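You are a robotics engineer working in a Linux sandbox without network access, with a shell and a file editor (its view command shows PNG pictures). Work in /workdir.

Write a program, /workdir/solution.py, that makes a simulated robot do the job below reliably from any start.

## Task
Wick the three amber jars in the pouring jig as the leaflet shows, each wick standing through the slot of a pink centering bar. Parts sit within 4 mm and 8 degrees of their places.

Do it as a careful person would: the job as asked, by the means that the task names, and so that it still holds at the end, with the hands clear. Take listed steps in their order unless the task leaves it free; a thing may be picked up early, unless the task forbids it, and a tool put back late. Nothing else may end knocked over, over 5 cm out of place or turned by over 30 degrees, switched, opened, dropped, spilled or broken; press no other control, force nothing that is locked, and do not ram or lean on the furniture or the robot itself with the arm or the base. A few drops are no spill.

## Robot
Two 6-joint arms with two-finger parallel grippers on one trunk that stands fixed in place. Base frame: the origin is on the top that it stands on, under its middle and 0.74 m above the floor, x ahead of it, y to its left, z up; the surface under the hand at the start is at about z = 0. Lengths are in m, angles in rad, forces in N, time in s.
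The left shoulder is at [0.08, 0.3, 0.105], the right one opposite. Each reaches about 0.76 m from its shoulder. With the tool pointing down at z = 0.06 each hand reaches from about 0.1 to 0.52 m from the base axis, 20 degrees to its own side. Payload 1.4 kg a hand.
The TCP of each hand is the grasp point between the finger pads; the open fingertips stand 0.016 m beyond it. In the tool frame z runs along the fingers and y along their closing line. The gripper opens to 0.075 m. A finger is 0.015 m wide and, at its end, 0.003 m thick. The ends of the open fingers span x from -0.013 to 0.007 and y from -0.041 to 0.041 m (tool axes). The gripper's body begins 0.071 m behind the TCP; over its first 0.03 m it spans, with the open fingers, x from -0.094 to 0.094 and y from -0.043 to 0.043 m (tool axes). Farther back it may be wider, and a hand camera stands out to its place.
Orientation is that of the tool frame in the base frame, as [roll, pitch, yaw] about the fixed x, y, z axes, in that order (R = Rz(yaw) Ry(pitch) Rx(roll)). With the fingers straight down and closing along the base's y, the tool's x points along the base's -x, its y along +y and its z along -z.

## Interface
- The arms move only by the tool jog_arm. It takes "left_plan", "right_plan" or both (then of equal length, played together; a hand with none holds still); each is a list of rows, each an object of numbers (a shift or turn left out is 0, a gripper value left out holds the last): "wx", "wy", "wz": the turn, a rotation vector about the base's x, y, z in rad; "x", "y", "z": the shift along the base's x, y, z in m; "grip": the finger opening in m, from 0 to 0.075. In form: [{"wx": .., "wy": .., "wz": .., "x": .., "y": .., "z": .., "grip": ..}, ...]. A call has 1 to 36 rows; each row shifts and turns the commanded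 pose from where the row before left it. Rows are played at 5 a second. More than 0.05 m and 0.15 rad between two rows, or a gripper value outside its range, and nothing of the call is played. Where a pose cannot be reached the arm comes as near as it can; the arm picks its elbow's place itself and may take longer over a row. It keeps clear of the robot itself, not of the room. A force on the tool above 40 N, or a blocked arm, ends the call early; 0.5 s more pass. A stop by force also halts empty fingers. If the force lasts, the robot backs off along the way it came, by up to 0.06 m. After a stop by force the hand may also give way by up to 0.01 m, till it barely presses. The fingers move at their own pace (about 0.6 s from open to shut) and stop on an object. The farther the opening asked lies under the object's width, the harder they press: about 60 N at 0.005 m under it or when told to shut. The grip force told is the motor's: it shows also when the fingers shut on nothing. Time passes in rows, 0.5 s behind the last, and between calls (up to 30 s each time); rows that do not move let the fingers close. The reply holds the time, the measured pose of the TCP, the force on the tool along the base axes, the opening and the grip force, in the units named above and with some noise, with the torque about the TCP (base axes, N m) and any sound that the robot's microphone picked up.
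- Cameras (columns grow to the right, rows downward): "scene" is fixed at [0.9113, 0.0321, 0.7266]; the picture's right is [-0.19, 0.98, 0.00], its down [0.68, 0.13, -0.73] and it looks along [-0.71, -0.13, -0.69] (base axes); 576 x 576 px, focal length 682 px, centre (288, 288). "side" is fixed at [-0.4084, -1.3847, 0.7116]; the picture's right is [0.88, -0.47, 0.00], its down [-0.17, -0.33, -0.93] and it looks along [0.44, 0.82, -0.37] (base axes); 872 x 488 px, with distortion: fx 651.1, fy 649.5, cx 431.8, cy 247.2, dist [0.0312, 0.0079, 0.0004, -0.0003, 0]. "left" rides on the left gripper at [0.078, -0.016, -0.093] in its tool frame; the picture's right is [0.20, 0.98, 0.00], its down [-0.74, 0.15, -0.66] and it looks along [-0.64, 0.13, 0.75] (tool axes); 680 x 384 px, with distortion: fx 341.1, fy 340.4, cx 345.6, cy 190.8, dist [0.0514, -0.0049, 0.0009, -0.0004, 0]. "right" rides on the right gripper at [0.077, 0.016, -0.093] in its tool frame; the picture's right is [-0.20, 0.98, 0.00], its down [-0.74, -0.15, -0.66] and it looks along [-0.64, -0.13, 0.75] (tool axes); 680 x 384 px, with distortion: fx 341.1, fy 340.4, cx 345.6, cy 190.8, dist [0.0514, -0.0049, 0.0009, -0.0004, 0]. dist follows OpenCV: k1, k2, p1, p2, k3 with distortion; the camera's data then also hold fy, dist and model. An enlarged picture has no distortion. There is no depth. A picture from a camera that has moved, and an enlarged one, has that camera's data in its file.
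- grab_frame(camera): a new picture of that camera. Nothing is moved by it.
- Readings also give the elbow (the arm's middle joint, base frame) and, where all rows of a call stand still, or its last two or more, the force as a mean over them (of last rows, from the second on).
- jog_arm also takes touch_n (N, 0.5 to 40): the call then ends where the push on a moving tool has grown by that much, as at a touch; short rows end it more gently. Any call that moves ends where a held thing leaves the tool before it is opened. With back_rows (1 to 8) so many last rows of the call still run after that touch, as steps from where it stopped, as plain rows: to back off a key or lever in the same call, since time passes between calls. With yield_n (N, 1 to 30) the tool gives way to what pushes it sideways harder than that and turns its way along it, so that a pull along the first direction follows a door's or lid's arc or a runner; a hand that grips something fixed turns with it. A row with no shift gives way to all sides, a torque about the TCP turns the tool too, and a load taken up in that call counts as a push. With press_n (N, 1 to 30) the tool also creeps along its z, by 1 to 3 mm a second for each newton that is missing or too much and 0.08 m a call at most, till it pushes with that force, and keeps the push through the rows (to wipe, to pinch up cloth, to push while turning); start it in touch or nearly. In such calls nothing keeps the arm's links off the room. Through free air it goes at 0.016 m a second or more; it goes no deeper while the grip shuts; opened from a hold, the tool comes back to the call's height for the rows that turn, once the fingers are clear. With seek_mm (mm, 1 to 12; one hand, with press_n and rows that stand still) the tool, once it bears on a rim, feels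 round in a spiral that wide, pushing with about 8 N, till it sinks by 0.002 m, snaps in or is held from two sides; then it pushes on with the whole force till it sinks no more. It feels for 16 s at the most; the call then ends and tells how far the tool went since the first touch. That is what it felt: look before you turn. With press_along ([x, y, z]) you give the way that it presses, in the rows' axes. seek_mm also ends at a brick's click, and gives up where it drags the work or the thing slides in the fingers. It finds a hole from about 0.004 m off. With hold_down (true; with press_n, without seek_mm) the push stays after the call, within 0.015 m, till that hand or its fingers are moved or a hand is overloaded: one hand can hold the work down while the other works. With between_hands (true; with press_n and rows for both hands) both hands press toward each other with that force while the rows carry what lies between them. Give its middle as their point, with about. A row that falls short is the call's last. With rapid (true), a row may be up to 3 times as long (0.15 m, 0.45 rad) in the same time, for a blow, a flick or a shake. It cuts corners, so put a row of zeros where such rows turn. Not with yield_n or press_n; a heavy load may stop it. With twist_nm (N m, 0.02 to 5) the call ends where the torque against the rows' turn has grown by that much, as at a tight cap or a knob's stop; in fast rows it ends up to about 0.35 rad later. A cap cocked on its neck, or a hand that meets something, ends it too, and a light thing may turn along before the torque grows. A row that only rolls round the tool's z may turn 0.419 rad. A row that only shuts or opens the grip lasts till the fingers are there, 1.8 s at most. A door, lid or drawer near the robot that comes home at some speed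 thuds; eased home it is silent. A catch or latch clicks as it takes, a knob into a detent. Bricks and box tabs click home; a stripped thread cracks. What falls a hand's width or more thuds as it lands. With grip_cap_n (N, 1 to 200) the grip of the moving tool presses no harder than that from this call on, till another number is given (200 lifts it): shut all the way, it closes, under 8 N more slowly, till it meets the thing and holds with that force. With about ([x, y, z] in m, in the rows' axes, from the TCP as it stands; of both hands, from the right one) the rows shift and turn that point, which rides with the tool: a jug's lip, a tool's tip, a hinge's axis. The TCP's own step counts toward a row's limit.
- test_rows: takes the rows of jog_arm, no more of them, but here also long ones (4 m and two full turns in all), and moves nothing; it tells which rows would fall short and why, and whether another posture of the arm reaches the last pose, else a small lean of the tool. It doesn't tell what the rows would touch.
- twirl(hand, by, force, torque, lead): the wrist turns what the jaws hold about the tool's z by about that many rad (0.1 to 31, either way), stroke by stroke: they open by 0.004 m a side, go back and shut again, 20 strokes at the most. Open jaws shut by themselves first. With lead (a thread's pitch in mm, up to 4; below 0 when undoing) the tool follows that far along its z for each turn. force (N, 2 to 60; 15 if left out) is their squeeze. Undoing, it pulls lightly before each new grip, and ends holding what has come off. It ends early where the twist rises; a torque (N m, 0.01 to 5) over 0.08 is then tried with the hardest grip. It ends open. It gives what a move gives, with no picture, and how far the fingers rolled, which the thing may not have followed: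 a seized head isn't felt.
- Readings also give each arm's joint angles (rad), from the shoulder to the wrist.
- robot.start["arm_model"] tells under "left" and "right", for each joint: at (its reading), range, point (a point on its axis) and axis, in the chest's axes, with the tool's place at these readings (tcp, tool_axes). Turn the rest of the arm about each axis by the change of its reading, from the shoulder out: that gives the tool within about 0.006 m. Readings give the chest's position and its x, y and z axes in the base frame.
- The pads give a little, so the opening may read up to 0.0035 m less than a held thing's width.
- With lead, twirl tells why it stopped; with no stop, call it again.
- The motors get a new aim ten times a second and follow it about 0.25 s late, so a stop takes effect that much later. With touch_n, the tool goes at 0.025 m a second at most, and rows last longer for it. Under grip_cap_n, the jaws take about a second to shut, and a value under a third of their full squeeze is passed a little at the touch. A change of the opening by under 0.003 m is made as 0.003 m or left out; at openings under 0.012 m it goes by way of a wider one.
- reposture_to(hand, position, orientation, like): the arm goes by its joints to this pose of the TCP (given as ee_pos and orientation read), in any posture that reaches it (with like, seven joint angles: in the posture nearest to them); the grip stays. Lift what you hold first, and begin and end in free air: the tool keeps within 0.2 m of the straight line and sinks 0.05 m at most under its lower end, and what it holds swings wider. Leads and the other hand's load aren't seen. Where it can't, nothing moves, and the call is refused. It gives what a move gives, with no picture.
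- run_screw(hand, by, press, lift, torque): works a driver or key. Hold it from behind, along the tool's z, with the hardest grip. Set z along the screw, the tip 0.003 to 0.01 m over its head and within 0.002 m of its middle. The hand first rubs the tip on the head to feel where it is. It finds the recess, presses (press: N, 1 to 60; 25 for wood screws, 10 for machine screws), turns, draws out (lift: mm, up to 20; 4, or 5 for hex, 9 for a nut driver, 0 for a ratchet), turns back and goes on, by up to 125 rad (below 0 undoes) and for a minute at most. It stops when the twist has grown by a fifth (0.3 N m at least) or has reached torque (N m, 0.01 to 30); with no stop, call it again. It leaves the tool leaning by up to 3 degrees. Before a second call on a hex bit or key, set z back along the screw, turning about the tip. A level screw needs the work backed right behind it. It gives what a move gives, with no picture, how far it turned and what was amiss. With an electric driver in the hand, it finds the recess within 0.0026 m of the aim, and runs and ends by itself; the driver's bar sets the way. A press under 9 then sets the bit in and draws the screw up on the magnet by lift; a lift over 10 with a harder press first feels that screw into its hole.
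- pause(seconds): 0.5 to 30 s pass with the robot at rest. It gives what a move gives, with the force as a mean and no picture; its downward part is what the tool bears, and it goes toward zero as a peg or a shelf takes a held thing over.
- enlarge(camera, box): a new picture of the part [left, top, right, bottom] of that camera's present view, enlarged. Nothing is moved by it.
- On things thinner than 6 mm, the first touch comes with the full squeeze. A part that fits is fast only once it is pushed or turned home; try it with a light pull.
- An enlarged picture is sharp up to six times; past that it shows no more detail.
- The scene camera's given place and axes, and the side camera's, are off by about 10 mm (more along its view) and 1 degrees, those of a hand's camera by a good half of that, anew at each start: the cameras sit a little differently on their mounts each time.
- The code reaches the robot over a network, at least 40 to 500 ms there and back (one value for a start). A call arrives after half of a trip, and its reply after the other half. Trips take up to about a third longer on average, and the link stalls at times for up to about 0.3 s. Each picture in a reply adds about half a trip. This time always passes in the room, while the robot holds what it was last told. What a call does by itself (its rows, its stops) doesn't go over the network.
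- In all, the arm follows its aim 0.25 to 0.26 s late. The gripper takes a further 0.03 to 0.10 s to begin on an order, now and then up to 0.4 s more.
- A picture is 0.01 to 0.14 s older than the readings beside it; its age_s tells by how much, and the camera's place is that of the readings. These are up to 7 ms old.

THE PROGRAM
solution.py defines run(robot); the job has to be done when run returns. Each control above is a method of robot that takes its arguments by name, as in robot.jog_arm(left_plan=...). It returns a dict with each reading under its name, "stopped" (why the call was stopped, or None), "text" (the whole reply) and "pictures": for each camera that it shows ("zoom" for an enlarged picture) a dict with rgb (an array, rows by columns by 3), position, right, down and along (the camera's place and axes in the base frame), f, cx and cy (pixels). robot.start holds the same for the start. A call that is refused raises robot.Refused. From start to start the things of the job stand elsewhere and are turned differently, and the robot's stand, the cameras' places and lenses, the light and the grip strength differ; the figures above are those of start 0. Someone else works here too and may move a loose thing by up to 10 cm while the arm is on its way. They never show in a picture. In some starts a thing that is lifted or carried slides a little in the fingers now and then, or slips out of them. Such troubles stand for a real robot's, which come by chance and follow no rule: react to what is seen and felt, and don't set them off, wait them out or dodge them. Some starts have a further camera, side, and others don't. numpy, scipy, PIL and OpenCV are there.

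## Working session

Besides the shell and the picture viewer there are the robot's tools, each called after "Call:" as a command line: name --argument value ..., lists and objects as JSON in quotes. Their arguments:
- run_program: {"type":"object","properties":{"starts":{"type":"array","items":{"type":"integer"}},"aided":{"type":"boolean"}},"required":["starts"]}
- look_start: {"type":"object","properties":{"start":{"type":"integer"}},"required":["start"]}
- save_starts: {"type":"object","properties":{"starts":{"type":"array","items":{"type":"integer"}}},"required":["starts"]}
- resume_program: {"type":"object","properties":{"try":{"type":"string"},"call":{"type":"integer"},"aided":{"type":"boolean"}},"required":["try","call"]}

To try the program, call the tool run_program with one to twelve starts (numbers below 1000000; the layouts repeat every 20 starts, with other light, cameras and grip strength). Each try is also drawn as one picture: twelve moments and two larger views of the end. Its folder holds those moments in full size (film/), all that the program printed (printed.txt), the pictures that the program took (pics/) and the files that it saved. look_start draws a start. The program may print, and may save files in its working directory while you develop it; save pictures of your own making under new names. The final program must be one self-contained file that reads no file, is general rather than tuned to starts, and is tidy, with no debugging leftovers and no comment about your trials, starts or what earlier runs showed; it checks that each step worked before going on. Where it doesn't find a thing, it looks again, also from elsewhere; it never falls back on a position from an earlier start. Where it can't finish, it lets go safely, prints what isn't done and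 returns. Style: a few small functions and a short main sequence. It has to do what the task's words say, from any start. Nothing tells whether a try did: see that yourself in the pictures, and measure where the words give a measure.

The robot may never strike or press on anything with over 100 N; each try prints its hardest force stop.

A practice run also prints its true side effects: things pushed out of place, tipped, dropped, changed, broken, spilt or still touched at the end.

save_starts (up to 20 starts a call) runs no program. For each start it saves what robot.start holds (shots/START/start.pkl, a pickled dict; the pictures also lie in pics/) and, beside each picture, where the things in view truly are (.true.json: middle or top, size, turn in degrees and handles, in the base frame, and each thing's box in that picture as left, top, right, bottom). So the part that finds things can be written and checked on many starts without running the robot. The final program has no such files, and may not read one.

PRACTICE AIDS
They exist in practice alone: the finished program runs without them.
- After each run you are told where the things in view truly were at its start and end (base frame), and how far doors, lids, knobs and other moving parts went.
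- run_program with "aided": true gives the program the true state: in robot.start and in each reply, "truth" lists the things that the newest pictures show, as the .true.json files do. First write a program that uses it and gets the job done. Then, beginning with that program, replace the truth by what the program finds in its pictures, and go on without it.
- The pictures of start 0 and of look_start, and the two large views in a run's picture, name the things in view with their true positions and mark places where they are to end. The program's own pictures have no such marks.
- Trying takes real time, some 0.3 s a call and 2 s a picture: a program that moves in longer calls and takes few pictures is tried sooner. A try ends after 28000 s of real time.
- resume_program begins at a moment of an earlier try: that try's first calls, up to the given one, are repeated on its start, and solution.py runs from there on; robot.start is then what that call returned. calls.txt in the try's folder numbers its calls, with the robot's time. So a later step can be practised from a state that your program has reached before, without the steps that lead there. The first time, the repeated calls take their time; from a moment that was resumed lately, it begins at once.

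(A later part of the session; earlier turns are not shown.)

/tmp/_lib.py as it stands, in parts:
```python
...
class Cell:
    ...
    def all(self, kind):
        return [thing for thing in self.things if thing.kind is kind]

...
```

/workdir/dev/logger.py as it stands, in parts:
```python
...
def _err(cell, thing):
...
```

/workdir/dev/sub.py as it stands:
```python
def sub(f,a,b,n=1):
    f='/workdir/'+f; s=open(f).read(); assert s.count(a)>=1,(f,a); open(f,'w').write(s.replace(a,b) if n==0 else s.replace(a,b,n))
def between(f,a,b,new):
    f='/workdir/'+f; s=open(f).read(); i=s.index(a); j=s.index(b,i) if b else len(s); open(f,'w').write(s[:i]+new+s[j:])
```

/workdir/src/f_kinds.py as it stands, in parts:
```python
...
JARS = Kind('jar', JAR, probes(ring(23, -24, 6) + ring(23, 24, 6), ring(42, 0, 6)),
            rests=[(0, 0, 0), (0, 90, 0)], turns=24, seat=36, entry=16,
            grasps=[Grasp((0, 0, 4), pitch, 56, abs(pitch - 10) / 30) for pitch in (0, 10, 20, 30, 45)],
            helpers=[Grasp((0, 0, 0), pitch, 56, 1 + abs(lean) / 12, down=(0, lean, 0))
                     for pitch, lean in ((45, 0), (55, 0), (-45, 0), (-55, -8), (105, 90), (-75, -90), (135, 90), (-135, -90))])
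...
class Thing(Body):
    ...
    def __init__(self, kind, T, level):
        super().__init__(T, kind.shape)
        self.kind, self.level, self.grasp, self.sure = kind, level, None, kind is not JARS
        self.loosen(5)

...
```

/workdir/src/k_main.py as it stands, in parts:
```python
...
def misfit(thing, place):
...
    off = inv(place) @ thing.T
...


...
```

```bash
cd /workdir; cat src/g_finding.py src/h_cell.py
```

```text
# ---------------------------------------------------------------- finding things

SPOTS = np.array([(x, y, 0) for x in np.arange(0.06, 0.58, 0.005) for y in np.arange(-0.5, 0.5, 0.005)])
BELIEF = 0.28
HEADINGS = [rot(angle * DEG * Z) for angle in range(0, 360, 12)]


def votes(colour, points, views, others):
    """How well the points have the colour, as a mean over the views that see them."""
    total, count = np.zeros(len(points)), np.zeros(len(points))
    for view in views:
        seen = np.flatnonzero(view.sees(points, others))
        if len(seen):
            pixels, depth = view.project(points[seen])
            reach = 0.002 * view.focal[0] / np.median(depth)
            fit = cv2.dilate(colour_map(view.rgb, colour), np.ones((2 * round(reach) + 1,) * 2))
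            total[seen] += cv2.GaussianBlur(fit, (0, 0), reach / 2)[tuple(pixels.round().astype(int).T[::-1])]
            count[seen] += 1
    return total / (count + 0.3)


def guesses(colour, probes, middles, rest, views, others, count):
    """The likeliest poses by colour alone. A probe is a point and +1 or -1: whether it should have the colour."""
    middles = middles[votes(colour, middles + rest @ probes[0, :3], views, others) > 0.2]
    points = middles[:, None, None] + np.array([probes[:, :3] @ (turn @ rest).T for turn in HEADINGS])
    cells, which = np.unique((points.reshape(-1, 3) / 0.002).round().astype(int) @ [1 << 24, 1 << 12, 1],
                             return_index=True, return_inverse=True)[1:]
    fits = votes(colour, points.reshape(-1, 3)[cells], views, others)[which].reshape(points.shape[:3])
    scores, found = fits ** (2 - probes[:, 3]) @ probes[:, 3] / np.sum(probes[:, 3] > 0), []
    while len(found) < count and scores.max(initial=0) > 0.2:
        i, k = np.unravel_index(scores.argmax(), scores.shape)
        found.append((scores[i, k], pose(middles[i], HEADINGS[k] @ rest)))
        scores[norm(middles - middles[i], axis=1) < 0.025] = 0
    return found


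def find_jig(view):
    """How well the jig agrees with this one view, and its pose by that view."""
    spots = probes(box((44, -44, 128, -128), (0, 34, -34), (0,)) + box(POCKETS, (36, -36), (0,)),
                   box(range(-120, 121, 60), (65, -65), (-11,)) + box((155, -155), (25, -25), (-11,)))
    best = 0, None
    for _, T in guesses('wood', spots, SPOTS[::3] + JIG_TOP * Z, np.eye(3), [view], [], 4):
        jig = Body(T @ pose((BOARD_TOP - JIG_TOP) * Z, rot(np.pi * (T[0, 1] < 0) * Z)), JIG, spread(np.array([8, 8, 15]), 3.5))
        search(jig, [(view, jig)], [], [10, 7, 5, 3, 2])
        jig.prior = jig.local
        refine([jig], [(view, jig), (view, Body(np.eye(4), BOARD, parent=jig))], [jig], [6, 3, 2, 1])
        score, share = agreement([(view, jig)], [])
        best = max(best, (score * min(1, 1.5 * share), jig.T), key=lambda entry: entry[0])
    return best


def best_views(thing, views, others, count=4):
    """The views that show most of the thing, largest."""
    points = apply(thing.T, thing.shape.cloud)
    worth = [view.sees(points, others, thing).mean() ** 2 * np.sqrt(view.focal[0] / view.project(points)[1].mean())
             for view in views]
    return [views[i] for i in np.argsort(worth)[::-1][:count] if worth[i] > 0.15 * max(worth) + 1]


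def fit_loosely(thing, views, others):
    """Fits a thing that may be some millimetres off; returns how well it then agrees."""
    pairs = [(view, thing) for view in best_views(thing, views, others)]
    search(thing, pairs, others, [5, 4, 3, 2, 1.5])
    thing.loosen(3)
    refine([thing], pairs, others, [3, 2, 1.5])
    return agreement(pairs, others, 3)[0]


def absent(thing, views, others):
    """Whether some view looks at where the thing was, and none shows its colour there."""
    points = apply(thing.T, thing.kind.probes[thing.kind.probes[:, 3] > 0, :3])
    others = [other for other in others if other is not thing]
    shown = [votes(thing.shape.colour, points, [view], others).mean() for view in views if view.sees(points, others).mean() > 0.8]
    return max(shown, default=1) < 0.15


def candidates(cell, kind, T):
    """What a hint may stand for: colour does not tell every heading, nor whether it leans on the board's edge."""
    angles = (0, 180) if abs(T[2, 2]) < 0.5 else (0, 60, 120) if kind is WICKS else (0,)
    around = np.array(ring(0.02 + np.abs(kind.shape.cloud[:, :2]).max(), 0))
    heights = cell.ground(T[:3, 3] + around)
    downhill = unit((heights.max() - heights) @ around)
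    for R in (rot(angle * DEG * Z) @ T[:3, :3] for angle in angles):
        for height in np.unique(heights[heights < JIG_TOP] if heights.min() < JIG_TOP else heights):
            yield Thing(kind, kind.resting(R, T[:3, 3], lambda points: height), True)
        for tilt in (11, 22) if np.ptp(heights) and kind is not WICKS else ():
            yield Thing(kind, kind.resting(rot(np.cross(Z, downhill) * tilt * DEG) @ R, T[:3, 3], cell.ground), False)


def plausibility(cell, thing):
    """Favours things that stand upright and level, and that neither float nor sink in."""
    points = apply(thing.T, thing.shape.cloud)
    off = points[:, 2].min() - cell.ground(thing.T[None, :3, 3] if thing.level else points).min()
    return 0.03 * thing.level - 0.05 * (not thing.upright) - 25 * max(0, abs(off) - 0.002)


def identify(cell, kind, hints, views):
    """The thing that fits best near the hinted poses, after its score."""
    return max(((fit_loosely(thing, views, cell.solids()) + plausibility(cell, thing), thing)
                for T in hints for thing in candidates(cell, kind, T)), key=lambda entry: entry[0])


def find_in_places(cell, kind, views):
    """Adds the things of a kind that stand in their places and are not known yet."""
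    for place in cell.places(kind):
        if len(cell.all(kind)) < 3 and {thing.kind for thing in cell.at(place)} == set(KINDS[:KINDS.index(kind)]):
            thing = Thing(kind, place, True)
            if fit_loosely(thing, views, cell.solids()) > BELIEF + 0.05:
                cell.things.append(thing)


def find(cell, kind, views, spots):
    """Adds the loose things of a kind that the views show at the spots and that are not known yet."""
    free = lambda T: all(other.shape.distance(apply(inv(other.T), T[:3, 3])) > 0.004 for other in cell.things)
    missing, ground, hints, found = 3 - len(cell.all(kind)), cell.ground(spots), [], []
    for rest, height in itertools.product(kind.rests, np.unique(ground)) if missing else []:
        middles = spots[ground == height] + (height - (kind.shape.cloud @ rest[2]).min()) * Z
        hints += guesses(kind.shape.colour, kind.probes, middles, rest, views, cell.solids(), 5)
    hints.sort(key=lambda hint: -hint[0])
    for _ in range(missing + 3):
        hints = [hint for hint in hints if free(hint[1])]
        if not hints or sum(worth > 1.2 * hints[0][0] for worth, _ in found) >= missing:
            break
        near = [norm((T - hints[0][1])[:2, 3]) < 0.025 for _, T in hints]
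        poses = {round(T[2, 2], 1): T for (vote, T), here in zip(hints[::-1], near[::-1]) if here and vote > 0.7 * hints[0][0]}
        score, thing = identify(cell, kind, poses.values(), views)
        thing.sure |= thing.upright and not cell.doubted
        if score > BELIEF and free(thing.T):
            cell.things.append(thing)
            found.append((score * hints[0][0] * (3 if thing.upright else 2) * 0.7 ** cell.doubts(thing), thing))
        hints = [hint for hint, here in zip(hints, near) if not here]
    for _, thing in sorted(found, key=lambda entry: -entry[0])[missing:]:
        cell.things.remove(thing)


def find_all(cell, views, spots):
    for kind in KINDS:
        find_in_places(cell, kind, views)
        find(cell, kind, views, spots)


# ---------------------------------------------------------------- the workplace

def zoom_box(lens, T, points):
    """A box round the points in the picture of a camera at this pose; None if they are out of it."""
    local = apply(inv(T), points)
    flat = local[:, :2] / np.maximum(local[:, 2:], 1e-3)
    flat = flat * (1 + lens.get('dist', [0])[0] * np.minimum(np.sum(flat ** 2, 1, keepdims=True), 2))
    pixels, size = flat * lens['f'] + (lens['cx'], lens['cy']), np.array(lens['rgb'].shape[1::-1])
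    middle = (pixels.min(0) + pixels.max(0)) / 2
    half = size / 2 * np.clip(np.max((np.ptp(pixels, axis=0) + 16) / size), 1 / 5, 1)
    if np.all((middle > 0) & (middle < size)):
        middle = np.clip(middle, half, size - half)
        return [round(edge) for edge in np.r_[middle - half, middle + half]]


class Cell:
    """The robot, and what it knows of the things before it. The jig fixes the frame."""

    def __init__(self, robot):
        self.robot, self.jig, self.surveys = robot, None, 0
        self.things, self.doubted, self.shunned = [], [], []
        self.arms = [Arm(self, side, robot.start) for side in ('left', 'right')]
        self.lens = robot.start['pictures']['scene']
        self.scene = Body(camera_pose(self.lens), cov=spread(12, 1))
        self.trunk = Body(np.eye(4), TRUNK)
        self.fixed, self.leaflet = [self.trunk], []

    def all(self, kind):
        return [thing for thing in self.things if thing.kind is kind]

    def solids(self):
        return self.fixed + self.things

    def ground(self, points):
        """The height of the table, the board or the jig at these points."""
        return np.max([np.where(body.shape.distance(apply(inv(body.T), points * (X + Y) + (top - MM) * Z)) < 0, top, 0)
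                       for body, top in ((self.board, BOARD_TOP), (self.jig, JIG_TOP))], 0)

    def places(self, kind):
        return [self.jig.T @ pose((x * MM, 0, kind.seat)) for x in POCKETS]

    def at(self, place):
        """The things that stand in or over the same pocket."""
        return [thing for thing in self.things if thing.parent is None and norm((thing.T - place)[:2, 3]) < 0.02]

    def over(self, place):
        """The things that reach over the pocket with any part."""
        return [thing for thing in self.things if norm((apply(thing.T, thing.shape.cloud) - place[:3, 3])[:, :2], axis=1).min() < 0.03]

    def forget(self, thing):
        self.things.remove(thing)
        self.doubted.append(thing.T[:3, 3])

    def doubts(self, thing):
        """How often a thing was given up at this spot."""
        return sum(norm((spot - thing.T[:3, 3])[:2]) < 0.015 for spot in self.doubted)

    def robot_parts(self, arms):
        return [part for arm in arms for part in arm.parts(arm.hand, arm.gap) + arm.links(arm.q) + [arm.shoulder]]

    def obstacles(self, arm, but):
        others = self.robot_parts([other for other in self.arms if other is not arm])
        return [body for body in self.solids() if body not in but] + self.leaflet + others + [arm.shoulder]

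    def view(self, arm=None, focus=None):
        """A new picture from an arm's camera or the scene's; with a focus, enlarged round those points if they show."""
        name, lens, parent, mount = (arm.side, arm.lens, arm.hand, arm.mount) if arm else \
            ('scene', self.lens, self.scene, np.eye(4))
        blockers = self.robot_parts([other for other in self.arms if other is not arm])
        blockers += arm.parts(arm.hand, arm.gap)[:3] if arm else []
        if focus is None:
            return View(self.robot.grab_frame(camera=name)['pictures'][name], mount, parent=parent, blockers=blockers)
        box = zoom_box(lens, parent.T @ mount, focus)
        if box and View(lens, mount, parent=parent, blockers=blockers).sees(focus, self.leaflet).mean() > 0.2:
            return View(self.robot.enlarge(camera=name, box=box)['pictures']['zoom'], mount, parent=parent, blockers=blockers)

    def calibrate(self, arm):
        """Finds where the arm's camera sits, from the fingers in its pictures."""
        mount, pairs = Body(arm.mount, cov=spread(np.array([4.5, 4.5, 9]), 0.4)), []
        for gap in (0.03, OPEN):
            arm.grip(gap)
            view = View(self.view(arm).picture, np.eye(4), parent=mount)
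            pairs += [(view, finger) for finger in arm.parts(None, arm.gap)[:2]]
        search(mount, pairs, [], [5, 4, 3, 2, 1.5, 1, 1])
        refine([mount], pairs, [], [2, 1, 1])
        arm.mount = mount.T

    def anchor(self, view):
        """Looks for the jig in a view; if it is there, it becomes the frame and sets that camera right."""
        score, T = find_jig(view)
        if score > 0.42:
            self.jig = Body(pose((*T[:2, 3], BOARD_TOP), rot(np.arctan2(T[1, 0], T[0, 0]) * Z)), JIG)
            self.board, self.leaflet = Body(self.jig.T, BOARD), [Body(self.jig.T, LEAFLET)]
            self.fixed += [self.jig, self.board]
            view.parent.local = self.jig.T @ inv(T) @ view.parent.T
            refine([view.parent], [(view, self.jig), (view, self.board)], self.solids(), [2, 1])
        return score > 0.42

    def fix(self, view):
        """Corrects the pose of the view's camera by the jig and the board; tells whether they were seen."""
        body, pairs, best = view.parent, [(view, self.jig), (view, self.board)], (0.2, None, None)
        for spans in ([], [5, 3, 2], [12, 9, 7, 5, 3, 2]):
            body.local = body.prior
            search(body, pairs[:1], self.solids(), spans)
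            refine([body], pairs, self.solids(), [5, 3, 2, 1])
            score, share = agreement(pairs[:1], self.solids())
            if score > best[0] + 0.02 and share > 0.15 and body.surprise() < 40:
                best = score, body.local, body.doubt
        body.local, body.doubt = (body.prior, body.cov) if best[1] is None else best[1:]
        return best[1] is not None

    def station(self, arm):
        """Where an idle arm waits, its camera looking at the jig from a little before its line."""
        return arm.lookout(self.jig.T[0, 3] + 0.15, arm.sign * self.jig.T[1, 3] + 0.28, -80, 35, 0.17)

    def outlooks(self, arm):
        """Poses from which the arm's camera sees the jig and the table round it."""
        x, y, swing = self.jig.T[0, 3], arm.sign * self.jig.T[1, 3], (0, 1, -1)[self.surveys % 3]
        return [arm.lookout(x - 0.06, y + 0.05, -15 + 25 * swing, 0, 0.18), arm.lookout(x + 0.15, y + 0.1, -125, 5 - 15 * swing, 0.18),
                arm.lookout(0.28 - 0.06 * swing, 0.22, 10 + 40 * swing, 0), self.station(arm)]

    def start(self):
        """Raises the arms, calibrates their cameras and finds the jig."""
        first = View(self.lens, np.eye(4), parent=self.scene, blockers=self.robot_parts(self.arms))
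        for arm in self.arms:
            arm.travel(arm.lookout(0.24, 0.24, -80, 15, 0.21), 0.2)
        for arm in self.arms:
            self.calibrate(arm)
        found = self.anchor(self.view()) or self.anchor(first)
        for x, y, heading in ((0.3, 0.42, -60), (0.15, 0.5, 20), (0.2, 0.17, -30)):
            if not found:
                for arm in self.arms:
                    arm.travel(arm.lookout(x, y, heading, 10, 0.21), 0.2)
                found = any(self.anchor(self.view(arm)) for arm in (None, *self.arms))
        if not found:
            raise Trouble('the jig is not to be seen')
        self.scene.expect(self.scene.T, self.scene.doubt + spread(0.2, 0.02))

    def survey(self):
        """Looks over the table with every camera."""
        views, unfixed = [], []
        for arm in self.arms:
            for T in self.outlooks(arm):
                arm.travel(T, 0.17)
                views.append(self.view(arm))
                if self.fix(views[-1]):
                    arm.learn()
                else:
                    unfixed.append((views[-1], arm, arm.q))
        for view, arm, q in unfixed:
            view.parent.local = arm.chain.predict(q)[0]
        self.surveys += 1
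        return views + [self.view()]

    def park(self, arm):
        """Sends the arm to its station, unless it is there; returns the views that this gave."""
        if norm((arm.hand.T - self.station(arm))[:3, 3]) < 0.02:
            return []
        arm.travel(self.station(arm), 0.15)
        arm.grip(OPEN)
        return [self.refresh(arm)]

    def refresh(self, arm):
        """Checks the arm's pose against the jig; returns the view."""
        view = self.view(arm)
        if self.fix(view):
            arm.learn()
            view.parent = arm.hand
        return view

    def zooms(self, focus):
        """Enlarged views of the points from each camera that has them in sight."""
        return [view for view in (self.view(source, focus) for source in (*self.arms, None)) if view]

    def close_views(self, things):
        return self.zooms(np.vstack([apply(thing.T, 1.35 * thing.shape.cloud) for thing in things]))

    def look(self, arm, things):
        """Fits the cameras and the things to close pictures; returns how well each thing agrees."""
        views = self.close_views(things)
        own = {thing: [(view, thing) for view in views] for thing in things}
        for thing in things:
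            seek(thing, own[thing], self.solids(), 8)
        eyes = [other.hand for other in self.arms] + [self.scene]
        refine(eyes + things, list(itertools.product(views, things + [self.jig, self.board])), self.solids(), [3, 2, 1.5, 1])
        scores = [agreement(own[thing], self.solids())[0] for thing in things]
        if min(scores) > BELIEF:
            arm.chain.learn(arm.q, arm.hand)
        self.scene.local = self.scene.prior
        for other in self.arms:
            other.renew()
        return scores
```

```bash
cd /workdir; cat src/i_planning.py src/j_handling.py src/k_main.py
```

```text
# ---------------------------------------------------------------- planning

BACK, HOVER, RELEASE = 0.045, 0.009, 0.011
Move = namedtuple('Move', 'cost arm thing grasp take goal entry')
NO_MOVE = Move(np.inf, *[None] * 6)


def backed(T, distance=BACK):
    return T @ pose(-distance * Z)


def easiest(cell, arm, takes, rise, but):
    """Of tool poses the one that the arm takes best, also drawn back and raised: its cost and index."""
    costs, poses, gaps = map(np.array, zip(*takes))
    ways = np.array([poses, poses @ backed(np.eye(4)), pose(rise * Z) @ poses])
    q, margin = arm.chain.solve(ways)
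    margin, reach = margin.reshape(3, -1).min(0), norm(poses[:, :2, 3] - arm.chain.points[0, :2], axis=1)
    costs = costs + 0.15 * q[:len(poses), 5] ** 2 + 3 * reach ** 2 + np.maximum(0, 2 - margin / (6 * DEG)) ** 2
    for failed in cell.shunned:
        costs += 4 * np.all(np.abs(poses - failed) < (0.2, 0.2, 0.2, 0.012), axis=(1, 2))
    best, obstacles = (np.inf, 0), cell.obstacles(arm, but)
    for i in np.argsort(costs):
        if margin[i] > 2 * DEG and costs[i] < best[0] and arm.room(poses[i], gaps[i], []) > MM:
            room = min(arm.room(T, gaps[i], obstacles + arm.links(q[i])[:1]) for T in ways[:, i])
            cost = costs[i] + max(0, 2 - room / 0.006) ** 2
            if room > MM and cost < best[0] and arm.may_go(poses[i]):
                best = cost, i
    return best


def taking(cell, arm, thing, grasp, place):
    """The easiest way to take the thing by this grasp where it lies so, in the thing's frame."""
    takes = [take._replace(T=turn @ take.T) for take in grasp.takes for turn in thing.kind.turns]
    cost, i = easiest(cell, arm, [take._replace(T=place @ take.T) for take in takes], 0.02, [thing, *cell.at(place)])
    return takes[i]._replace(cost=cost)


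def leaving(cell, arm, grasp, goals, entry, but):
    """The cost of bringing a part to the easiest of the goals (each after its own cost), and that goal."""
    cost, i = easiest(cell, arm, [Take(cost, goal @ grasp.T, grasp.width + RELEASE) for cost, goal in goals], entry + HOVER, but)
    return cost, goals[i][1]


def direct_moves(cell, kind, things, places):
    """For each thing and each place the easiest move between them."""
    table = [[NO_MOVE for _ in places] for _ in things]
    for arm, grasp in itertools.product(cell.arms, kind.grasps):
        takes = [taking(cell, arm, thing, grasp, thing.T) for thing in things]
        goals = [leaving(cell, arm, grasp, [(0, place @ turn) for turn in kind.turns], kind.entry, cell.at(place)) for place in places]
        for (row, thing, take), (k, (cost, goal)) in itertools.product(zip(table, things, takes), enumerate(goals)):
            if take.cost + cost < row[k].cost:
                row[k] = Move(take.cost + cost, arm, thing, grasp, take, goal, kind.entry)
    return table


def righting(cell, thing, place):
    """What it would cost to stand the thing upright from this pose."""
    return min(20, *(taking(cell, arm, thing, grasp, place).cost for arm in cell.arms for grasp in thing.kind.helpers if grasp.down[2, 2] > 0.9))


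def free_spots(cell, thing, radius):
    """Spots on the board before the jig with room for this radius, each after a cost for what lies near."""
    spots = apply(cell.jig.T, np.array(box(range(-200, 201, 50), (105, 150), (0,))) * MM)
    others = np.vstack([apply(other.T, other.shape.cloud) for other in cell.things if other is not thing] + [-X])
    rooms = norm(spots[:, None, :2] - others[:, :2], axis=2).min(1) - radius
    return [(max(0, 3 - rooms[i] / 0.012) ** 2, spots[i]) for i in np.argsort(-rooms) if rooms[i] >= min(0.012, rooms.max())]


def setting_down(cell, arm, thing, grasp):
    """The cost of setting the thing on a free spot, and the pose to leave it in."""
    standing = thing.kind.settled(grasp.down)[2, 2] > 0.5
    goals = [(cost, thing.kind.resting(R @ grasp.down, spot, cell.ground))
             for cost, spot in free_spots(cell, thing, norm(thing.shape.cloud @ grasp.down[:2].T, axis=1).max())
             for R in HEADINGS[::2 if standing else 4]]
    if not standing:
        goals = [(cost + righting(cell, thing, goal), goal) for cost, goal in goals[:64] if goal[0, 2] < 0.3]
    return leaving(cell, arm, grasp, goals, 0, [thing])


def relay(cell, thing):
    """A move that sets the thing on a free spot, where it is easier to take."""
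    best = NO_MOVE
    for grasp, arm in itertools.product(thing.kind.grasps + thing.kind.helpers, cell.arms):
        take = taking(cell, arm, thing, grasp, thing.T)
        if take.cost < best.cost:
            cost, goal = setting_down(cell, arm, thing, grasp)
            if take.cost + cost < best.cost:
                best = Move(take.cost + cost, arm, thing, grasp, take, goal, 0)
    return best


def cheapest(moves):
    return min(moves, key=lambda move: move.cost, default=NO_MOVE)


def next_move(cell, kind, things, places):
    """The next move toward filling the places with the things; what lies in a place's way goes first."""
    for place in places:
        blocking = [thing for other in KINDS[KINDS.index(kind):] for thing in cell.over(place) if thing.kind is other]
        if blocking:
            if len(blocking) > 1 or blocking[0].kind is not kind:
                return relay(cell, blocking[-1])
            things, places = blocking, [place]
            break
    table = direct_moves(cell, kind, things, places)
    pairings = [[row[k] for row, k in zip(table, order)] for order in itertools.permutations(range(len(places)))]
    move = cheapest(min(pairings, key=lambda moves: sum(min(move.cost, 30) for move in moves)))
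    return move if move.cost < 20 else cheapest([move._replace(cost=move.cost - 15)] + [relay(cell, thing) for thing in things])


def plan(cell, kind, things, places):
    """The next move; where none of the things can be taken, one that clears a neighbour away."""
    if not things:
        raise Trouble(f'a {kind.name} is not to be seen')
    move = next_move(cell, kind, things, places)
    if np.isinf(move.cost):
        loose = [other for other in cell.things if other not in things and cell.ground(other.T[None, :3, 3]) < JIG_TOP]
        move = cheapest(relay(cell, other) for other in loose if min(norm(other.T[:2, 3] - thing.T[:2, 3]) for thing in things) < 0.09)
    if np.isinf(move.cost):
        raise Trouble(f'no {kind.name} can be taken where it lies')
    return move


# ---------------------------------------------------------------- handling

TIPPING = [pose(np.array((x, 0, z)) * MM) @ turned((0, tilt, 0))
           for x, z, tilt in ((2, 11, -7), (2, 5.2, -7), (-3, 5.2, -7), (-3, 0, 0), (0, 0, 0))]


def sight(cell, arm, thing, mm, least=BELIEF):
    """Measures a resting thing anew."""
    thing.loosen(mm)
    if cell.look(arm, [thing])[0] < least:
        cell.forget(thing)
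        raise Trouble(f'a {thing.kind.name} is not where it was')


def approach(cell, move):
    """Brings the open fingers over the part, and looks whether all still lies where it did."""
    arm, thing = move.arm, move.thing
    for other in set(cell.arms) - {arm}:
        cell.park(other)
    arm.grip(move.take.gap)
    arm.travel(backed(thing.T @ move.take.T), 0.13)
    views = [cell.refresh(arm), cell.view()]
    for other in [other for other in cell.things if absent(other, views, cell.solids())]:
        if absent(other, cell.close_views([other]), cell.solids()):
            cell.forget(other)
            raise Trouble(f'a {other.kind.name} has been moved')
    sight(cell, arm, thing, 4, BELIEF if cell.doubts(thing) else 0.38)
    arm.settle(backed(thing.T @ move.take.T, BACK - 0.008), 1.5 * MM)
    sight(cell, arm, thing, 2)


def let_go(arm, gap):
    """Opens the fingers and draws them back."""
    if arm.load:
        arm.load.loosen(2)
        arm.load = None
    arm.grip(min(OPEN, gap))
    arm.step(backed(arm.hand.T, 0.012))
    arm.step(arm.reachable(backed(arm.hand.T, BACK - 0.012)), 0.012)


def pick(cell, move):
    """Grips the part and lifts it clear of what it stood on or in."""
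    arm, thing, grasp = move.arm, move.thing, move.grasp
    rise = max([0.01] + [(place - thing.T)[2, 3] + thing.kind.entry + HOVER for place in cell.places(thing.kind) if thing in cell.at(place)])
    if arm.advance(thing.T @ move.take.T, 0.008) < 0.004:
        arm.grip(0)
    if not arm.holds(grasp):
        cell.shunned.append(thing.T @ move.take.T)
        let_go(arm, move.take.gap)
        cell.forget(thing)
        raise Trouble(f'the fingers did not get a {thing.kind.name}')
    arm.load, thing.grasp = thing, grasp
    thing.grip(arm.hand, inv(grasp.T), 3)
    arm.step(arm.reachable(shifted(arm.hand.T, rise * Z)))


def line_up(cell, move):
    """Holds the part just over its goal, a bar over the wick's tip; returns that pose."""
    arm, thing = move.arm, move.thing
    below = cell.at(move.goal) if move.entry else []
    over = shifted(move.goal, (move.entry + HOVER) * Z)
    arm.travel(shifted(over, 0.003 * Z) @ inv(thing.local))
    cell.refresh(arm)
    for mm in (3, 1.5, 1, 1):
        thing.grip(arm.hand, thing.local, mm)
        for other in below:
            other.loosen(1)
        if cell.look(arm, [thing] + below)[0] < BELIEF:
            raise Trouble(f'the {thing.kind.name} does not sit in the fingers as it was gripped')
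        for wick in set(below) & set(cell.all(WICKS)):
            over[:2, 3] = apply(wick.T, 0.046 * Z)[:2]
        if mm < 3 and norm((over - thing.T)[:2, 3]) < 1.2 * MM:
            break
        arm.settle(over @ inv(thing.local))
    return over


def way_down(move, over):
    """The part's poses on its way to the goal. A bar is threaded on the wick, then tipped into the jar one end first."""
    if move.thing.kind is BARS and move.entry:
        return [shifted(over, -0.02 * Z), *(move.goal @ TIPPING)]
    return [move.goal]


def is_open(arm, jar):
    """Feels with the shut fingertips whether a standing jar is open at the top."""
    above = pose(jar.T[:3, 3] + 0.058 * Z, tool_down(arm.bearing(jar.T[:3, 3]), 10 * DEG))
    arm.travel(above)
    arm.grip(0.004)
    short = arm.advance(shifted(above, -0.026 * Z))
    arm.step(above)
    return short < 0.005


def put(cell, move):
    """Brings the part to its goal, lets go of it and looks how it stands."""
    arm, thing = move.arm, move.thing
    for slack in (1.6 * MM, 2 * MM, 4 * MM) if move.entry else (6 * MM,) * 2:
        over = line_up(cell, move)
        if all(arm.advance(T @ inv(thing.local), 0.004) < 0.006 for T in way_down(move, over)) and (thing.T - move.goal)[2, 3] < slack:
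            break
        arm.step(shifted(arm.hand.T, (over - thing.T)[2, 3] * Z))
    else:
        cell.shunned.append(move.goal @ move.grasp.T)
        raise Trouble(f'the {thing.kind.name} does not go down')
    let_go(arm, move.grasp.width + RELEASE)
    if not move.entry:
        thing.local = thing.kind.resting(thing.kind.settled(thing.T[:3, :3]), thing.T[:3, 3], cell.ground)
    thing.level = True
    sight(cell, arm, thing, 1.5 if move.entry else 7)
    if thing.upright and not thing.sure:
        thing.local, thing.sure = thing.T @ turned((0 if is_open(arm, thing) else 180, 0, 0)), True
    cell.park(arm)


def unload(cell):
    """Sets down on the board whatever a hand still holds."""
    for arm in cell.arms:
        if arm.load:
            thing = arm.load
            goal = setting_down(cell, arm, thing, thing.grasp)[1] @ inv(thing.local)
            arm.travel(shifted(goal, 0.02 * Z))
            arm.advance(goal)
            let_go(arm, thing.grasp.width + RELEASE)
            cell.forget(thing)


# ---------------------------------------------------------------- the job

def misfit(thing, place):
    """How far a thing is from a place, as a share of what is allowed. A wick's turn is squared by its bar."""
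    off = inv(place) @ thing.T
    turn = 0 if thing.kind is JARS else np.arcsin(min(1, abs(off[1, 0]))) / (2.5 if thing.kind is WICKS else 1)
    return max(norm(off[:3, 3] * (1, 1, 1.3)) / 0.004, max(np.arccos(np.clip(off[2, 2], -1, 1)), turn) / (8 * DEG))


def pending(cell, kind):
    """The things of a kind that are not in a place, and the places that lack one."""
    things, places = cell.all(kind), cell.places(kind)
    return ([thing for thing in things if all(misfit(thing, place) > 0.75 for place in places)],
            [place for place in places if all(misfit(thing, place) > 0.75 for thing in things)])


def take_stock(cell, near):
    """Looks for the things that are not accounted for: near where they were given up, then all over the table."""
    views = [cell.refresh(arm) for arm in cell.arms] if near else []
    for arm in cell.arms if cell.surveys else []:
        views += cell.park(arm)
    if near:
        views += [cell.view(), *cell.zooms(cell.doubted[-1] * (X + Y) + np.array(ring(0.11, 0.01, 8) + ring(0.09, 0.09, 8)))]
        spots = SPOTS[norm(SPOTS[:, None, :2] - np.array(cell.doubted)[-3:, :2], axis=2).min(1) < 0.13]
        find_all(cell, views, spots)
    if len(cell.things) < 9:
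        find_all(cell, views + cell.survey(), SPOTS)


def inspect(cell):
    """Measures everything once more, with the hands clear."""
    for arm in cell.arms:
        cell.park(arm)
    for place in cell.places(JARS):
        things = cell.at(place)
        for thing in things:
            thing.loosen(1)
        for thing, score in zip(things, cell.look(cell.arms[0], things)):
            if score < 0.15:
                cell.forget(thing)
                raise Trouble(f'a {thing.kind.name} does not show in its place')


def next_kind(cell):
    return next((kind for kind in KINDS if pending(cell, kind)[1]), None)


def work(cell):
    """Jars, then wicks, then bars; after any trouble it looks again and goes on from what it sees."""
    failures = 0
    for _ in range(45):
        try:
            unload(cell)
            if len(cell.things) < 9 and (failures or not cell.surveys):
                take_stock(cell, near=bool(cell.doubted) and failures < 3)
            kind = next_kind(cell)
            if kind:
                move = plan(cell, kind, *pending(cell, kind))
                approach(cell, move)
                pick(cell, move)
                put(cell, move)
            if not next_kind(cell):
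                inspect(cell)
            if not next_kind(cell):
                return
            failures = 0
        except Trouble as trouble:
            print('Trouble:', trouble)
            failures += 1
            if failures > 5:
                return


def run(robot):
    cell = Cell(robot)
    try:
        cell.start()
        work(cell)
        unload(cell)
        for arm in cell.arms:
            cell.park(arm)
    except (Trouble, robot.Refused) as trouble:
        print('Stopped:', trouble)
    for kind in KINDS:
        left = len(pending(cell, kind)[1]) if cell.jig else 3
        print(f'Not done: {left} of the 3 {kind.name}s not in place.' if left else f'All {kind.name}s are in place.')
```

```bash
cd /workdir; ls runs dev; cat dev/logger.py dev/chaos.py dev/recorder.py dev/snap.py dev/refind.py dev/sub.py dev/sum.py dev/trace.py
```

```text
dev:
cal.pkl
chaos.py
dbg.txt
exp1.py
exp2.py
exp3.py
exp4.py
exp5.py
exp6.py
fake.py
kin.py
logger.py
recorder.py
refind.py
resnap.py
snap.py
sub.py
sum.py
t1.py
t10.py
t11.py
t12.py
t13.py
t14.py
t15.py
t16.py
t17.py
t18.py
t19.py
t2.py
t20.py
t21.py
t22.py
t23.py
t3.py
t4.py
t5.py
t6.py
t7.py
t8.py
t9.py
tools.py
trace.py
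why.py

runs:
002_start5
002_start7
003_start2
004_start2
004_start9
005_start16
007_start0
007_start25
007_start7
008_start14
008_start19
008_start20
008_start23
008_start29
008_start35
008_start7
008_start8
009_start2
009_start6
010_start2
010_start6
010_start9
011_start0
011_start12
011_start2
011_start6
011_start7
011_start8
012_start8
013_start8
014_start12
014_start9
015_start12
015_start9
016_start41
016_start43
016_start44
016_start48
016_start50
016_start57

# ---- dev only: log to dbg.txt
_DBG = []
def dbg(*a):
    _DBG.append(' '.join(str(x) for x in a))
    if globals().get('ECHO'): print(_DBG[-1], flush=True)
    else: open('dbg.txt', 'a').write(_DBG[-1] + '\n')
_NAMES = {'amber jar': 'jar', 'wooden wick': 'wick', 'centering bar': 'bar'}
def _n(cell): return '#%d' % (cell.robot.i if getattr(type(cell.robot), 'replay', 0) else len(cell.robot.log))
def _truth(cell):
    tr = cell.robot.truth or []
    for t in tr:
        if t['name'] == 'pouring jig': cell._jig = t['centre']
    return tr
def _err(cell, thing):
    tr = _truth(cell)
    if not hasattr(cell, '_jig'): return ''
    j = cell._jig
    T = np.array([[0, 1, 0, j[0]], [-1, 0, 0, j[1]], [0, 0, 1, 0.012], [0, 0, 0, 1.]]) @ inv(cell.jig.T) @ thing.T
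    ts = [t for t in tr if _NAMES.get(t['name']) == thing.kind.name]
    if not ts: return 'unseen'
    t = min(ts, key=lambda t: norm(T[:3, 3] - t['centre'])); d = (T[:3, 3] - t['centre']) * 1000
    if norm(d) > 25: return 'FAR(%.0f %.0f %.0f)' % tuple(T[:3, 3] * 1000)
    yaw = np.degrees(np.arctan2(T[1, 0], T[0, 0])); tilt = np.degrees(np.arccos(np.clip(T[2, 2], -1, 1)))
    return 'err(%.1f %.1f %.1f' % tuple(d) + ('' if thing.kind is JARS else ' y%.0f' % ((yaw - t['yaw'] + 90) % 180 - 90)) + ' t%.0f/%d z%.0f)' % (tilt, t['tilt'], t['centre'][2] * 1000)
def _tw(T): return '[%.1f %.1f %.1f|%.1f %.1f %.1f]' % tuple(to_twist(T) / ([MM] * 3 + [DEG] * 3))
def _wrap(owner, name):
    def deco(f):
        old = owner[name] if isinstance(owner, dict) else getattr(owner, name)
        new = lambda *a, **k: f(old, *a, **k)
        if isinstance(owner, dict): owner[name] = new
        else: setattr(owner, name, new)
    return deco
@_wrap(Cell, 'look')
def _(old, cell, arm, things, *a, **k):
    h0, l0, n0 = arm.hand.T, [t.local for t in things], _n(cell)
    r = old(cell, arm, things, *a, **k)
    dbg(n0, '  look hand', _tw(inv(h0) @ arm.hand.T), *['| %s %.2f %s %s' % (t.kind.name, s, _err(cell, t), 'held' + _tw(t.local @ t.grasp.T) if t.parent else 'd' + _tw(inv(l) @ t.local)) for t, s, l in zip(things, r, l0)])
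    return r
@_wrap(Cell, 'fix')
def _(old, cell, view):
    h0 = view.parent.T; r = old(cell, view); _truth(cell)
    dbg(_n(cell), '  fix', r, _tw(inv(h0) @ view.parent.T)); return r
@_wrap(Arm, 'advance')
def _(old, arm, T, *a, **k):
    n0 = _n(arm.cell)
    r = old(arm, T, *a, **k); dbg(n0, _n(arm.cell), '  advance short %.1f' % (r / MM), _tw(inv(T) @ arm.hand.T)); return r
@_wrap(Arm, 'settle')
def _(old, arm, T, *a, **k):
    n0 = _n(arm.cell)
    r = old(arm, T, *a, **k); dbg(n0, _n(arm.cell), '  settle', _tw(inv(T) @ arm.hand.T)); return r
@_wrap(Arm, 'grip')
def _(old, arm, gap, *a, **k):
    h0 = arm.hand.T
    r = old(arm, gap, *a, **k); dbg(_n(arm.cell), '  grip %.1f -> %.1f' % (gap / MM, arm.gap / MM), _tw(inv(h0) @ arm.hand.T)); return r
@_wrap(Arm, 'jog')
def _(old, arm, *a, **k):
    r = old(arm, *a, **k)
    if r: dbg(_n(arm.cell), '  STOPPED', r)
    return r
@_wrap(globals(), 'plan')
def _(old, cell, kind, *a):
    m = old(cell, kind, *a)
    dbg(_n(cell), 'PLAN', m.arm.side, m.thing.kind.name, (m.thing.T[:3, 3] * 1000).round(), '->', (m.goal[:3, 3] * 1000).round(), 'relay' * (not m.entry), 'g%d cost %.1f' % ((m.thing.kind.grasps + m.thing.kind.helpers).index(m.grasp), m.cost)); return m
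@_wrap(globals(), 'find')
def _(old, cell, kind, views, spots):
    known = cell.all(kind); r = old(cell, kind, views, spots)
    if len(known) < 3: dbg(_n(cell), 'FIND', kind.name, len(known), '->', len(cell.all(kind)), *[_err(cell, t) for t in cell.all(kind) if t not in known])
    return r
_tinit = Trouble.__init__
def _trouble(self, *a):
    _tinit(self, *a); dbg('TROUBLE', *a)
Trouble.__init__ = _trouble
_SNAPS = []
def _snap(cell, what, arm, things=()):
    gi = lambda t: None if t.grasp is None else (t.kind.grasps + t.kind.helpers).index(t.grasp)
    _SNAPS.append(dict(n=int(_n(cell)[1:]), what=what, arm=cell.arms.index(arm), focus=[cell.things.index(t) for t in things],
        arms=[dict(q=a.q, gap=a.gap, errors=a.chain.errors, cov=a.chain.cov, mount=a.mount, reading=a.reading) for a in cell.arms],
        things=[dict(kind=KINDS.index(t.kind), local=t.local, prior=t.prior, cov=t.cov, level=t.level, grasp=gi(t),
                     held=[i for i, a in enumerate(cell.arms) if a.load is t]) for t in cell.things],
        jig=cell.jig.T, scene=(cell.scene.prior, cell.scene.cov), truejig=getattr(cell, '_jig', None)))
@_wrap(Cell, 'look')
def _(old, cell, arm, things, *a, **k):
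    _snap(cell, 'look', arm, things); return old(cell, arm, things, *a, **k)
@_wrap(Cell, 'refresh')
def _(old, cell, arm):
    _snap(cell, 'refresh', arm); return old(cell, arm)
@_wrap(Cell, 'view')
def _(old, cell, *a, **k):
    v = old(cell, *a, **k)
    if v: v.n = int(_n(cell)[1:]) - 1
    return v
_SHAPES = {id(v): k for k, v in globals().items() if isinstance(v, Shape)} | {id(v): k for k, v in FINGERS.items()}
@_wrap(globals(), 'find_in_places')
def _(old, cell, kind, views):
    if kind is JARS:
        _snap(cell, 'find', cell.arms[0]); _SNAPS[-1].update(doubted=list(cell.doubted), views=[(v.n, v.T, [(_SHAPES[id(b.shape)], b.T) for b in v.blockers]) for v in views])
    known = cell.all(kind); old(cell, kind, views)
    if len(cell.all(kind)) > len(known): dbg(_n(cell), 'FOUND IN PLACE', kind.name, *[_err(cell, t) for t in cell.all(kind) if t not in known])

# ---- dev only: lets go of a load on its way, now and then, to try the recovery
_CH = dict(rng=None, done=set())
@_wrap(Arm, 'travel')
def _(old, arm, goal, *a):
    if _CH['rng'] is None: _CH['rng'] = np.random.default_rng(int(arm.cell.robot.start['right_ee_pos'][2] * 1e4 + arm.cell.robot.start['left_ee_pos'][0] * 1e4))
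    rng, load = _CH['rng'], arm.load
    if load and load.kind not in _CH['done'] and rng.random() < 0.45:
        _CH['done'].add(load.kind)
        tilt = rot(rng.uniform(0, 7) * Z) @ X * rng.uniform(5, 28) * DEG
        T = arm.reachable(pose(arm.hand.T[:3, 3] + rng.uniform(0.02, 0.05) * Z, rot(tilt) @ arm.hand.T[:3, :3]))
        if arm.room(T, arm.gap, arm.cell.obstacles(arm, [load]), load) < 0.005: T = arm.reachable(shifted(arm.hand.T, 0.04 * Z))
        arm.step(T)
        dbg(_n(arm.cell), 'CHAOS drop', load.kind.name, (load.T[:3, 3] * 1000).round())
        arm.cell.robot.jog_arm(**{arm.side + '_plan': [{'grip': min(OPEN, arm.gap + 0.02)}, {'x': 0.0}, {'x': 0.0}]})
        arm.grip(0)
    return old(arm, goal, *a)

# ---- dev only
import pickle, time, traceback
np.set_printoptions(precision=1, suppress=True, linewidth=200)
class Recorder:
    def __init__(self, robot):
        self._r, self.start, self.Refused, self.log, self.truth = robot, robot.start, robot.Refused, [], robot.start.get('truth')
    def __getattr__(self, name):
        def call(**kw):
            try: r = getattr(self._r, name)(**kw)
            except self.Refused as e:
                self.log.append((name, kw, str(e))); raise
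            k = {a: b for a, b in r.items() if a != 'pictures'}
            k['pictures'] = {c: {a: b for a, b in p.items() if a != 'rgb'} for c, p in (r.get('pictures') or {}).items()}
            self.log.append((name, kw, k))
            if r.get('truth'): self.truth = r['truth']
            return r
        return call
_run = run
def run(robot):
    if type(robot).__name__ == 'Replay': return _run(robot)
    rec = Recorder(robot)
    try: _run(rec)
    except Exception: traceback.print_exc()
    finally:
        pickle.dump(dict(start=robot.start, log=rec.log, snaps=globals().get('_SNAPS')), open('log.pkl', 'wb'))
        print('cpu %.0f s, calls %d, pictures %d' % (time.process_time(), len(rec.log), sum(1 for e in rec.log if e[0] in ('grab_frame', 'enlarge'))))
"""Rebuilds the program's state at a look of an earlier run, with today's code."""
from tools import *
exec(load_src('k')); ECHO=True
exec(open('/workdir/dev/logger.py').read().split('_SNAPS = []')[0])
class Missing(Exception): pass
class Still:
    replay=True
    def __init__(s,R,n):
        s.start,s.R,s.i,s.truth=R.start,R,n,None; s.group=[]
        while n<len(R.log) and R.log[n][0] in('grab_frame','enlarge'):
            key=(R.log[n][0],R.log[n][1]['camera'])
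            if key in [g[0] for g in s.group]: break
            s.group.append((key,n)); n+=1
        seen={}
        for _,k in s.group:
            for t in R.log[k][2].get('truth') or []: seen[t['name'],tuple(t['centre'])]=t
        s.truth=list(seen.values())
    def get(s,name,camera):
        for key,k in s.group:
            if key==(name,camera):
                r=dict(s.R.log[k][2]); r['pictures']={c:dict(p,rgb=cv2.imread(s.R.files[k])[:,:,::-1]) for c,p in r['pictures'].items()}; return r
        raise Missing
    def grab_frame(s,camera): return s.get('grab_frame',camera)
    def enlarge(s,camera,box): return s.get('enlarge',camera)
VIEWS=[]
@_wrap(Cell,'view')
def _(old,cell,*a,**k):
    try: v=old(cell,*a,**k)
    except Missing: return None
    if v: VIEWS.append(v)
    return v
def load(run):
    R=Replay(run); R.snaps=pickle.load(open(glob.glob(f'/workdir/runs/{run}*')[0]+'/log.pkl','rb'))['snaps']; return R
def rebuild(R,s):
    c=Cell(Still(R,s['n'])); VIEWS.clear()
    c.jig=Body(s['jig'],JIG); c.board,c.leaflet=Body(c.jig.T,BOARD),[Body(c.jig.T,LEAFLET)]; c.fixed+=[c.jig,c.board]; c.scene.expect(*s['scene'])
    if s['truejig'] is not None: c._jig=s['truejig']
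    for a,d in zip(c.arms,s['arms']):
        a.q,a.gap,a.mount,a.reading=d['q'],d['gap'],d['mount'],d['reading']; a.chain.errors,a.chain.cov=d['errors'],d['cov']; a.renew()
    for d in s['things']:
        k=KINDS[d['kind']]; t=Thing(k,d['local'],d['level']); t.expect(d['prior'],d['cov']); t.local=d['local']
        t.grasp=None if d['grasp'] is None else (k.grasps+k.helpers)[d['grasp']]
        for i in d['held']: c.arms[i].load=t; t.parent=c.arms[i].hand
        c.things.append(t)
    return c,c.arms[s['arm']],[c.things[i] for i in s['focus']]
def show(c,things,k=1):
    out=[]
    for v in VIEWS:
        im=np.ascontiguousarray((np.clip(v.rgb,0,1)**0.8*255).astype(np.uint8)[:,:,::-1])
        for ct in contours([(v,t) for t in things+[c.jig,c.board]],c.solids()):
            ct.scan(0.002); tr=ct.match(0.3)[1]
            for p,o,w in zip(ct.pixels,ct.outline,tr):
                q=np.round(p*16).astype(int); cv2.circle(im,(int(q[0]),int(q[1])),20,((0,255,0) if o else (255,255,0)) if w>0.2 else (255,0,0),-1,cv2.LINE_AA,4)
        out.append(im)
    return out
if __name__=='__main__':
    R=load(sys.argv[1]); ims=[]
    for n in map(int,sys.argv[2:]):
        s=[s for s in R.snaps if s['n']==n][0]; c,arm,things=rebuild(R,s)
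        if s['what']=='look': c.look(arm,things)
        else: c.refresh(arm)
        ims+=show(c,things)
    tile(ims,min(3,len(ims)),size=(600,400))
"""refind.py RUN [N..]: runs today's finder on the views of each search of a run."""
from snap import *
import snap, time
snap.ECHO=False
SH={k:v for k,v in globals().items() if isinstance(v,Shape)}|dict(FINGERS)
def views_of(R,s):
    out=[]; 
    for n,T,bl in s['views']:
        (name,p),=R.log[n][2]['pictures'].items()
        v=View(dict(p,rgb=cv2.imread(R.files[n])[:,:,::-1]),T,blockers=[Body(B,SH[k]) for k,B in bl]); v.n=n; out.append(v)
    return out
def state(R,s):
    c,_,_=rebuild(R,s); c.doubted=list(s['doubted']); vs=views_of(R,s); seen={}
    for v in sorted(vs,key=lambda v:v.n):
        for t in R.log[v.n][2].get('truth') or []: seen[t['name'],tuple(t['centre'])]=t
    c.robot.truth=list(seen.values())
    if not c.robot.truth: c.robot.truth=None
    return c,vs
def near(c,s,vs): return len(vs)<9 and bool(c.doubted)
def missing_truth(c):
    j=c._jig; W=np.array([[0,1,0,j[0]],[-1,0,0,j[1]],[0,0,1,0.012],[0,0,0,1.]])@inv(c.jig.T)
    return [(t,apply(inv(W),np.array(t['centre']))) for t in c.robot.truth or [] if t['name'] in NAMES and all(norm(apply(W,x.T[:3,3])-t['centre'])>0.012 or x.kind.name!=NAMES[t['name']] for x in c.things)]
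if __name__=='__main__':
  for run in sys.argv[1:]:
    run,*ns=run.split(':'); R=load(run)
    for s in R.snaps:
        if s['what']!='find' or ns and str(s['n']) not in ns: continue
        c,vs=state(R,s); known=list(c.things); t0=time.time()
        if len(known)==9: continue
        want=' '.join('%s(z%d t%d)'%(NAMES[t['name']],t['centre'][2]*1000,t['tilt']) for t,_ in missing_truth(c)) if known else ''
        spots=SPOTS[norm(SPOTS[:,None,:2]-np.array(c.doubted)[-3:,:2],axis=2).min(1)<0.13] if near(c,s,vs) else SPOTS
        find_all(c,vs,spots)
        new=[t for t in c.things if t not in known]; errs=[t.kind.name+' '+_err(c,t) for t in new]
        bad=lambda e:'FAR' in e or 'unseen' in e or max(abs(float(x)) for x in e.split('(')[1].split()[:3])>3
        print(run[2:],s['n'],'%dv %.0fs'%(len(vs),time.time()-t0),want,'->',len(c.things),*(errs if known else [e for e in errs if bad(e)]),'MISSING '*(len(c.things)<9),flush=True)
def sub(f,a,b,n=1):
    f='/workdir/'+f; s=open(f).read(); assert s.count(a)>=1,(f,a); open(f,'w').write(s.replace(a,b) if n==0 else s.replace(a,b,n))
def between(f,a,b,new):
    f='/workdir/'+f; s=open(f).read(); i=s.index(a); j=s.index(b,i) if b else len(s); open(f,'w').write(s[:i]+new+s[j:])
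"""Summary of runs: python3 sum.py 011"""
import sys,glob,re,os
for d in sorted(glob.glob('/workdir/runs/%s*'%sys.argv[1])):
    L=open(d+'/dbg.txt').read().split('\n') if os.path.exists(d+'/dbg.txt') else []
    o=[];n=''
    for l in L:
        if l.startswith('#'): n=l.split()[0]
        if 'PLAN' in l: w=l.split(); o.append(w[2][0].upper()+w[3][0]+('*' if 'relay' in l else ''))
        elif 'CHAOS' in l: o.append('CHAOS')
        elif 'TROUBLE' in l: o.append('[%s %s]'%(n,l[8:]))
        elif 'STOPPED' in l and 'left the tool' not in l: o.append('{%s}'%l[:90])
        elif 'FIND' in l and ('FAR' in l or '-> 3' not in l): o.append('<%s>'%l[:110])
        elif 'advance' in l and float(l.split('short')[1].split()[0])>2.5: o.append('(%s short %s)'%(n,l.split('short')[1].split()[0]))
    print(os.path.basename(d),' '.join(o))
"""trace.py RUN [from to]: prints each change of the true poses of the parts."""
from tools import *
R=Replay(sys.argv[1]); a,b=(int(sys.argv[2]),int(sys.argv[3])) if len(sys.argv)>2 else (0,9999)
known=[]
for n,e in enumerate(R.log):
    if not isinstance(e[2],dict) or not e[2].get('pictures'): continue
    for t in e[2].get('truth') or []:
        if t['name'] not in NAMES: continue
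        v=np.r_[np.array(t['centre'])*1000,t['yaw']*(t['name']!='amber jar')/2,t['tilt']/2]
        near=[k for k in known if k[0]==t['name'] and np.abs(k[1]-v).max()<1.6]
        if not near:
            known=[k for k in known if not(k[0]==t['name'] and np.abs(k[1]-v)[:2].max()<15)]+[(t['name'],v)]
            if a<=n<=b: print('#%d'%n,NAMES[t['name']],v[:3].astype(int),'yaw',t['yaw'],'tilt',t['tilt'])
```

View /workdir/start0/pics/000_scene.png

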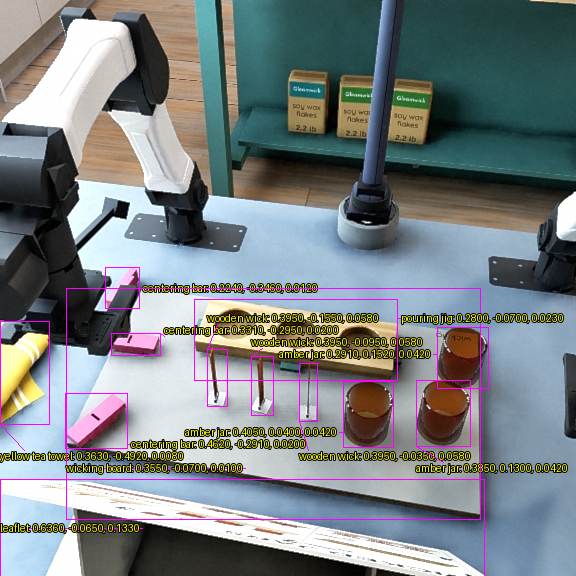

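```bash
cd /workdir/dev; export OMP_NUM_THREADS=1; python3 - <<'E'
from sub import *
sub('dev/refind.py',"t.kind.name+' '+_err(c,t)","t.kind.name+' '+snap._err(c,t)")
sub('dev/refind.py',"import snap, time\n","import snap, time\n")
sub('src/f_kinds.py',"self.kind, self.level, self.grasp, self.sure = kind, level, None, kind is not JARS","self.kind, self.level, self.grasp, self.sure, self.seatings = kind, level, None, kind is not JARS, 0")
sub('src/j_handling.py',"    thing.level = True\n    sight","    thing.level, thing.seatings = True, thing.seatings + bool(move.entry)\n    sight")
between('src/k_main.py','def pending(','def take_stock','''def seated(thing, place):
    """Whether it is well within what is allowed; once it has been set in again, less to spare will do."""
    return misfit(thing, place) < 0.6 + 0.15 * np.clip(thing.seatings, 1, 3)


def pending(cell, kind):
    """The things of a kind that are not in a place, and the places that lack one."""
    things, places = cell.all(kind), cell.places(kind)
    return ([thing for thing in things if not any(seated(thing, place) for place in places)],
            [place for place in places if not any(seated(thing, place) for thing in things)])


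''')
E
cd /workdir; ./build.sh dev/logger.py dev/recorder.py; cd dev; timeout 500 python3 refind.py 016_start41 016_start50
```

```text
1619 solution.py
6_start41 28 9v 32s  -> 9 bar err(-4.4 0.7 -4.2 y4 t4/8 z11) 
6_start41 60 6v 2s jar(z28 t90) -> 9 jar err(-0.2 3.5 0.3 t92/90 z28) 
6_start41 424 7v 4s wick(z29 t82) -> 9 wick err(6.9 0.1 -5.6 y-81 t93/82 z29) 
6_start41 498 7v 4s wick(z29 t82) -> 8 MISSING 
6_start41 520 16v 9s wick(z29 t82) -> 8 MISSING 
6_start41 526 6v 4s wick(z29 t82) -> 9 wick err(-1.4 8.1 -5.5 y87 t94/82 z29) 
6_start41 560 10v 5s wick(z29 t82) -> 8 MISSING 
6_start41 577 9v 6s wick(z29 t82) -> 8 MISSING 
6_start41 599 9v 6s wick(z29 t82) -> 8 MISSING 
6_start50 28 9v 27s  -> 9 
6_start50 56 6v 7s jar(z42 t0) -> 9 jar err(2.5 2.7 1.6 t2/0 z42) 
6_start50 236 7v 5s wick(z31 t80) -> 8 MISSING 
6_start50 260 16v 8s wick(z31 t80) -> 9 wick FAR(324 -61 19) 
```

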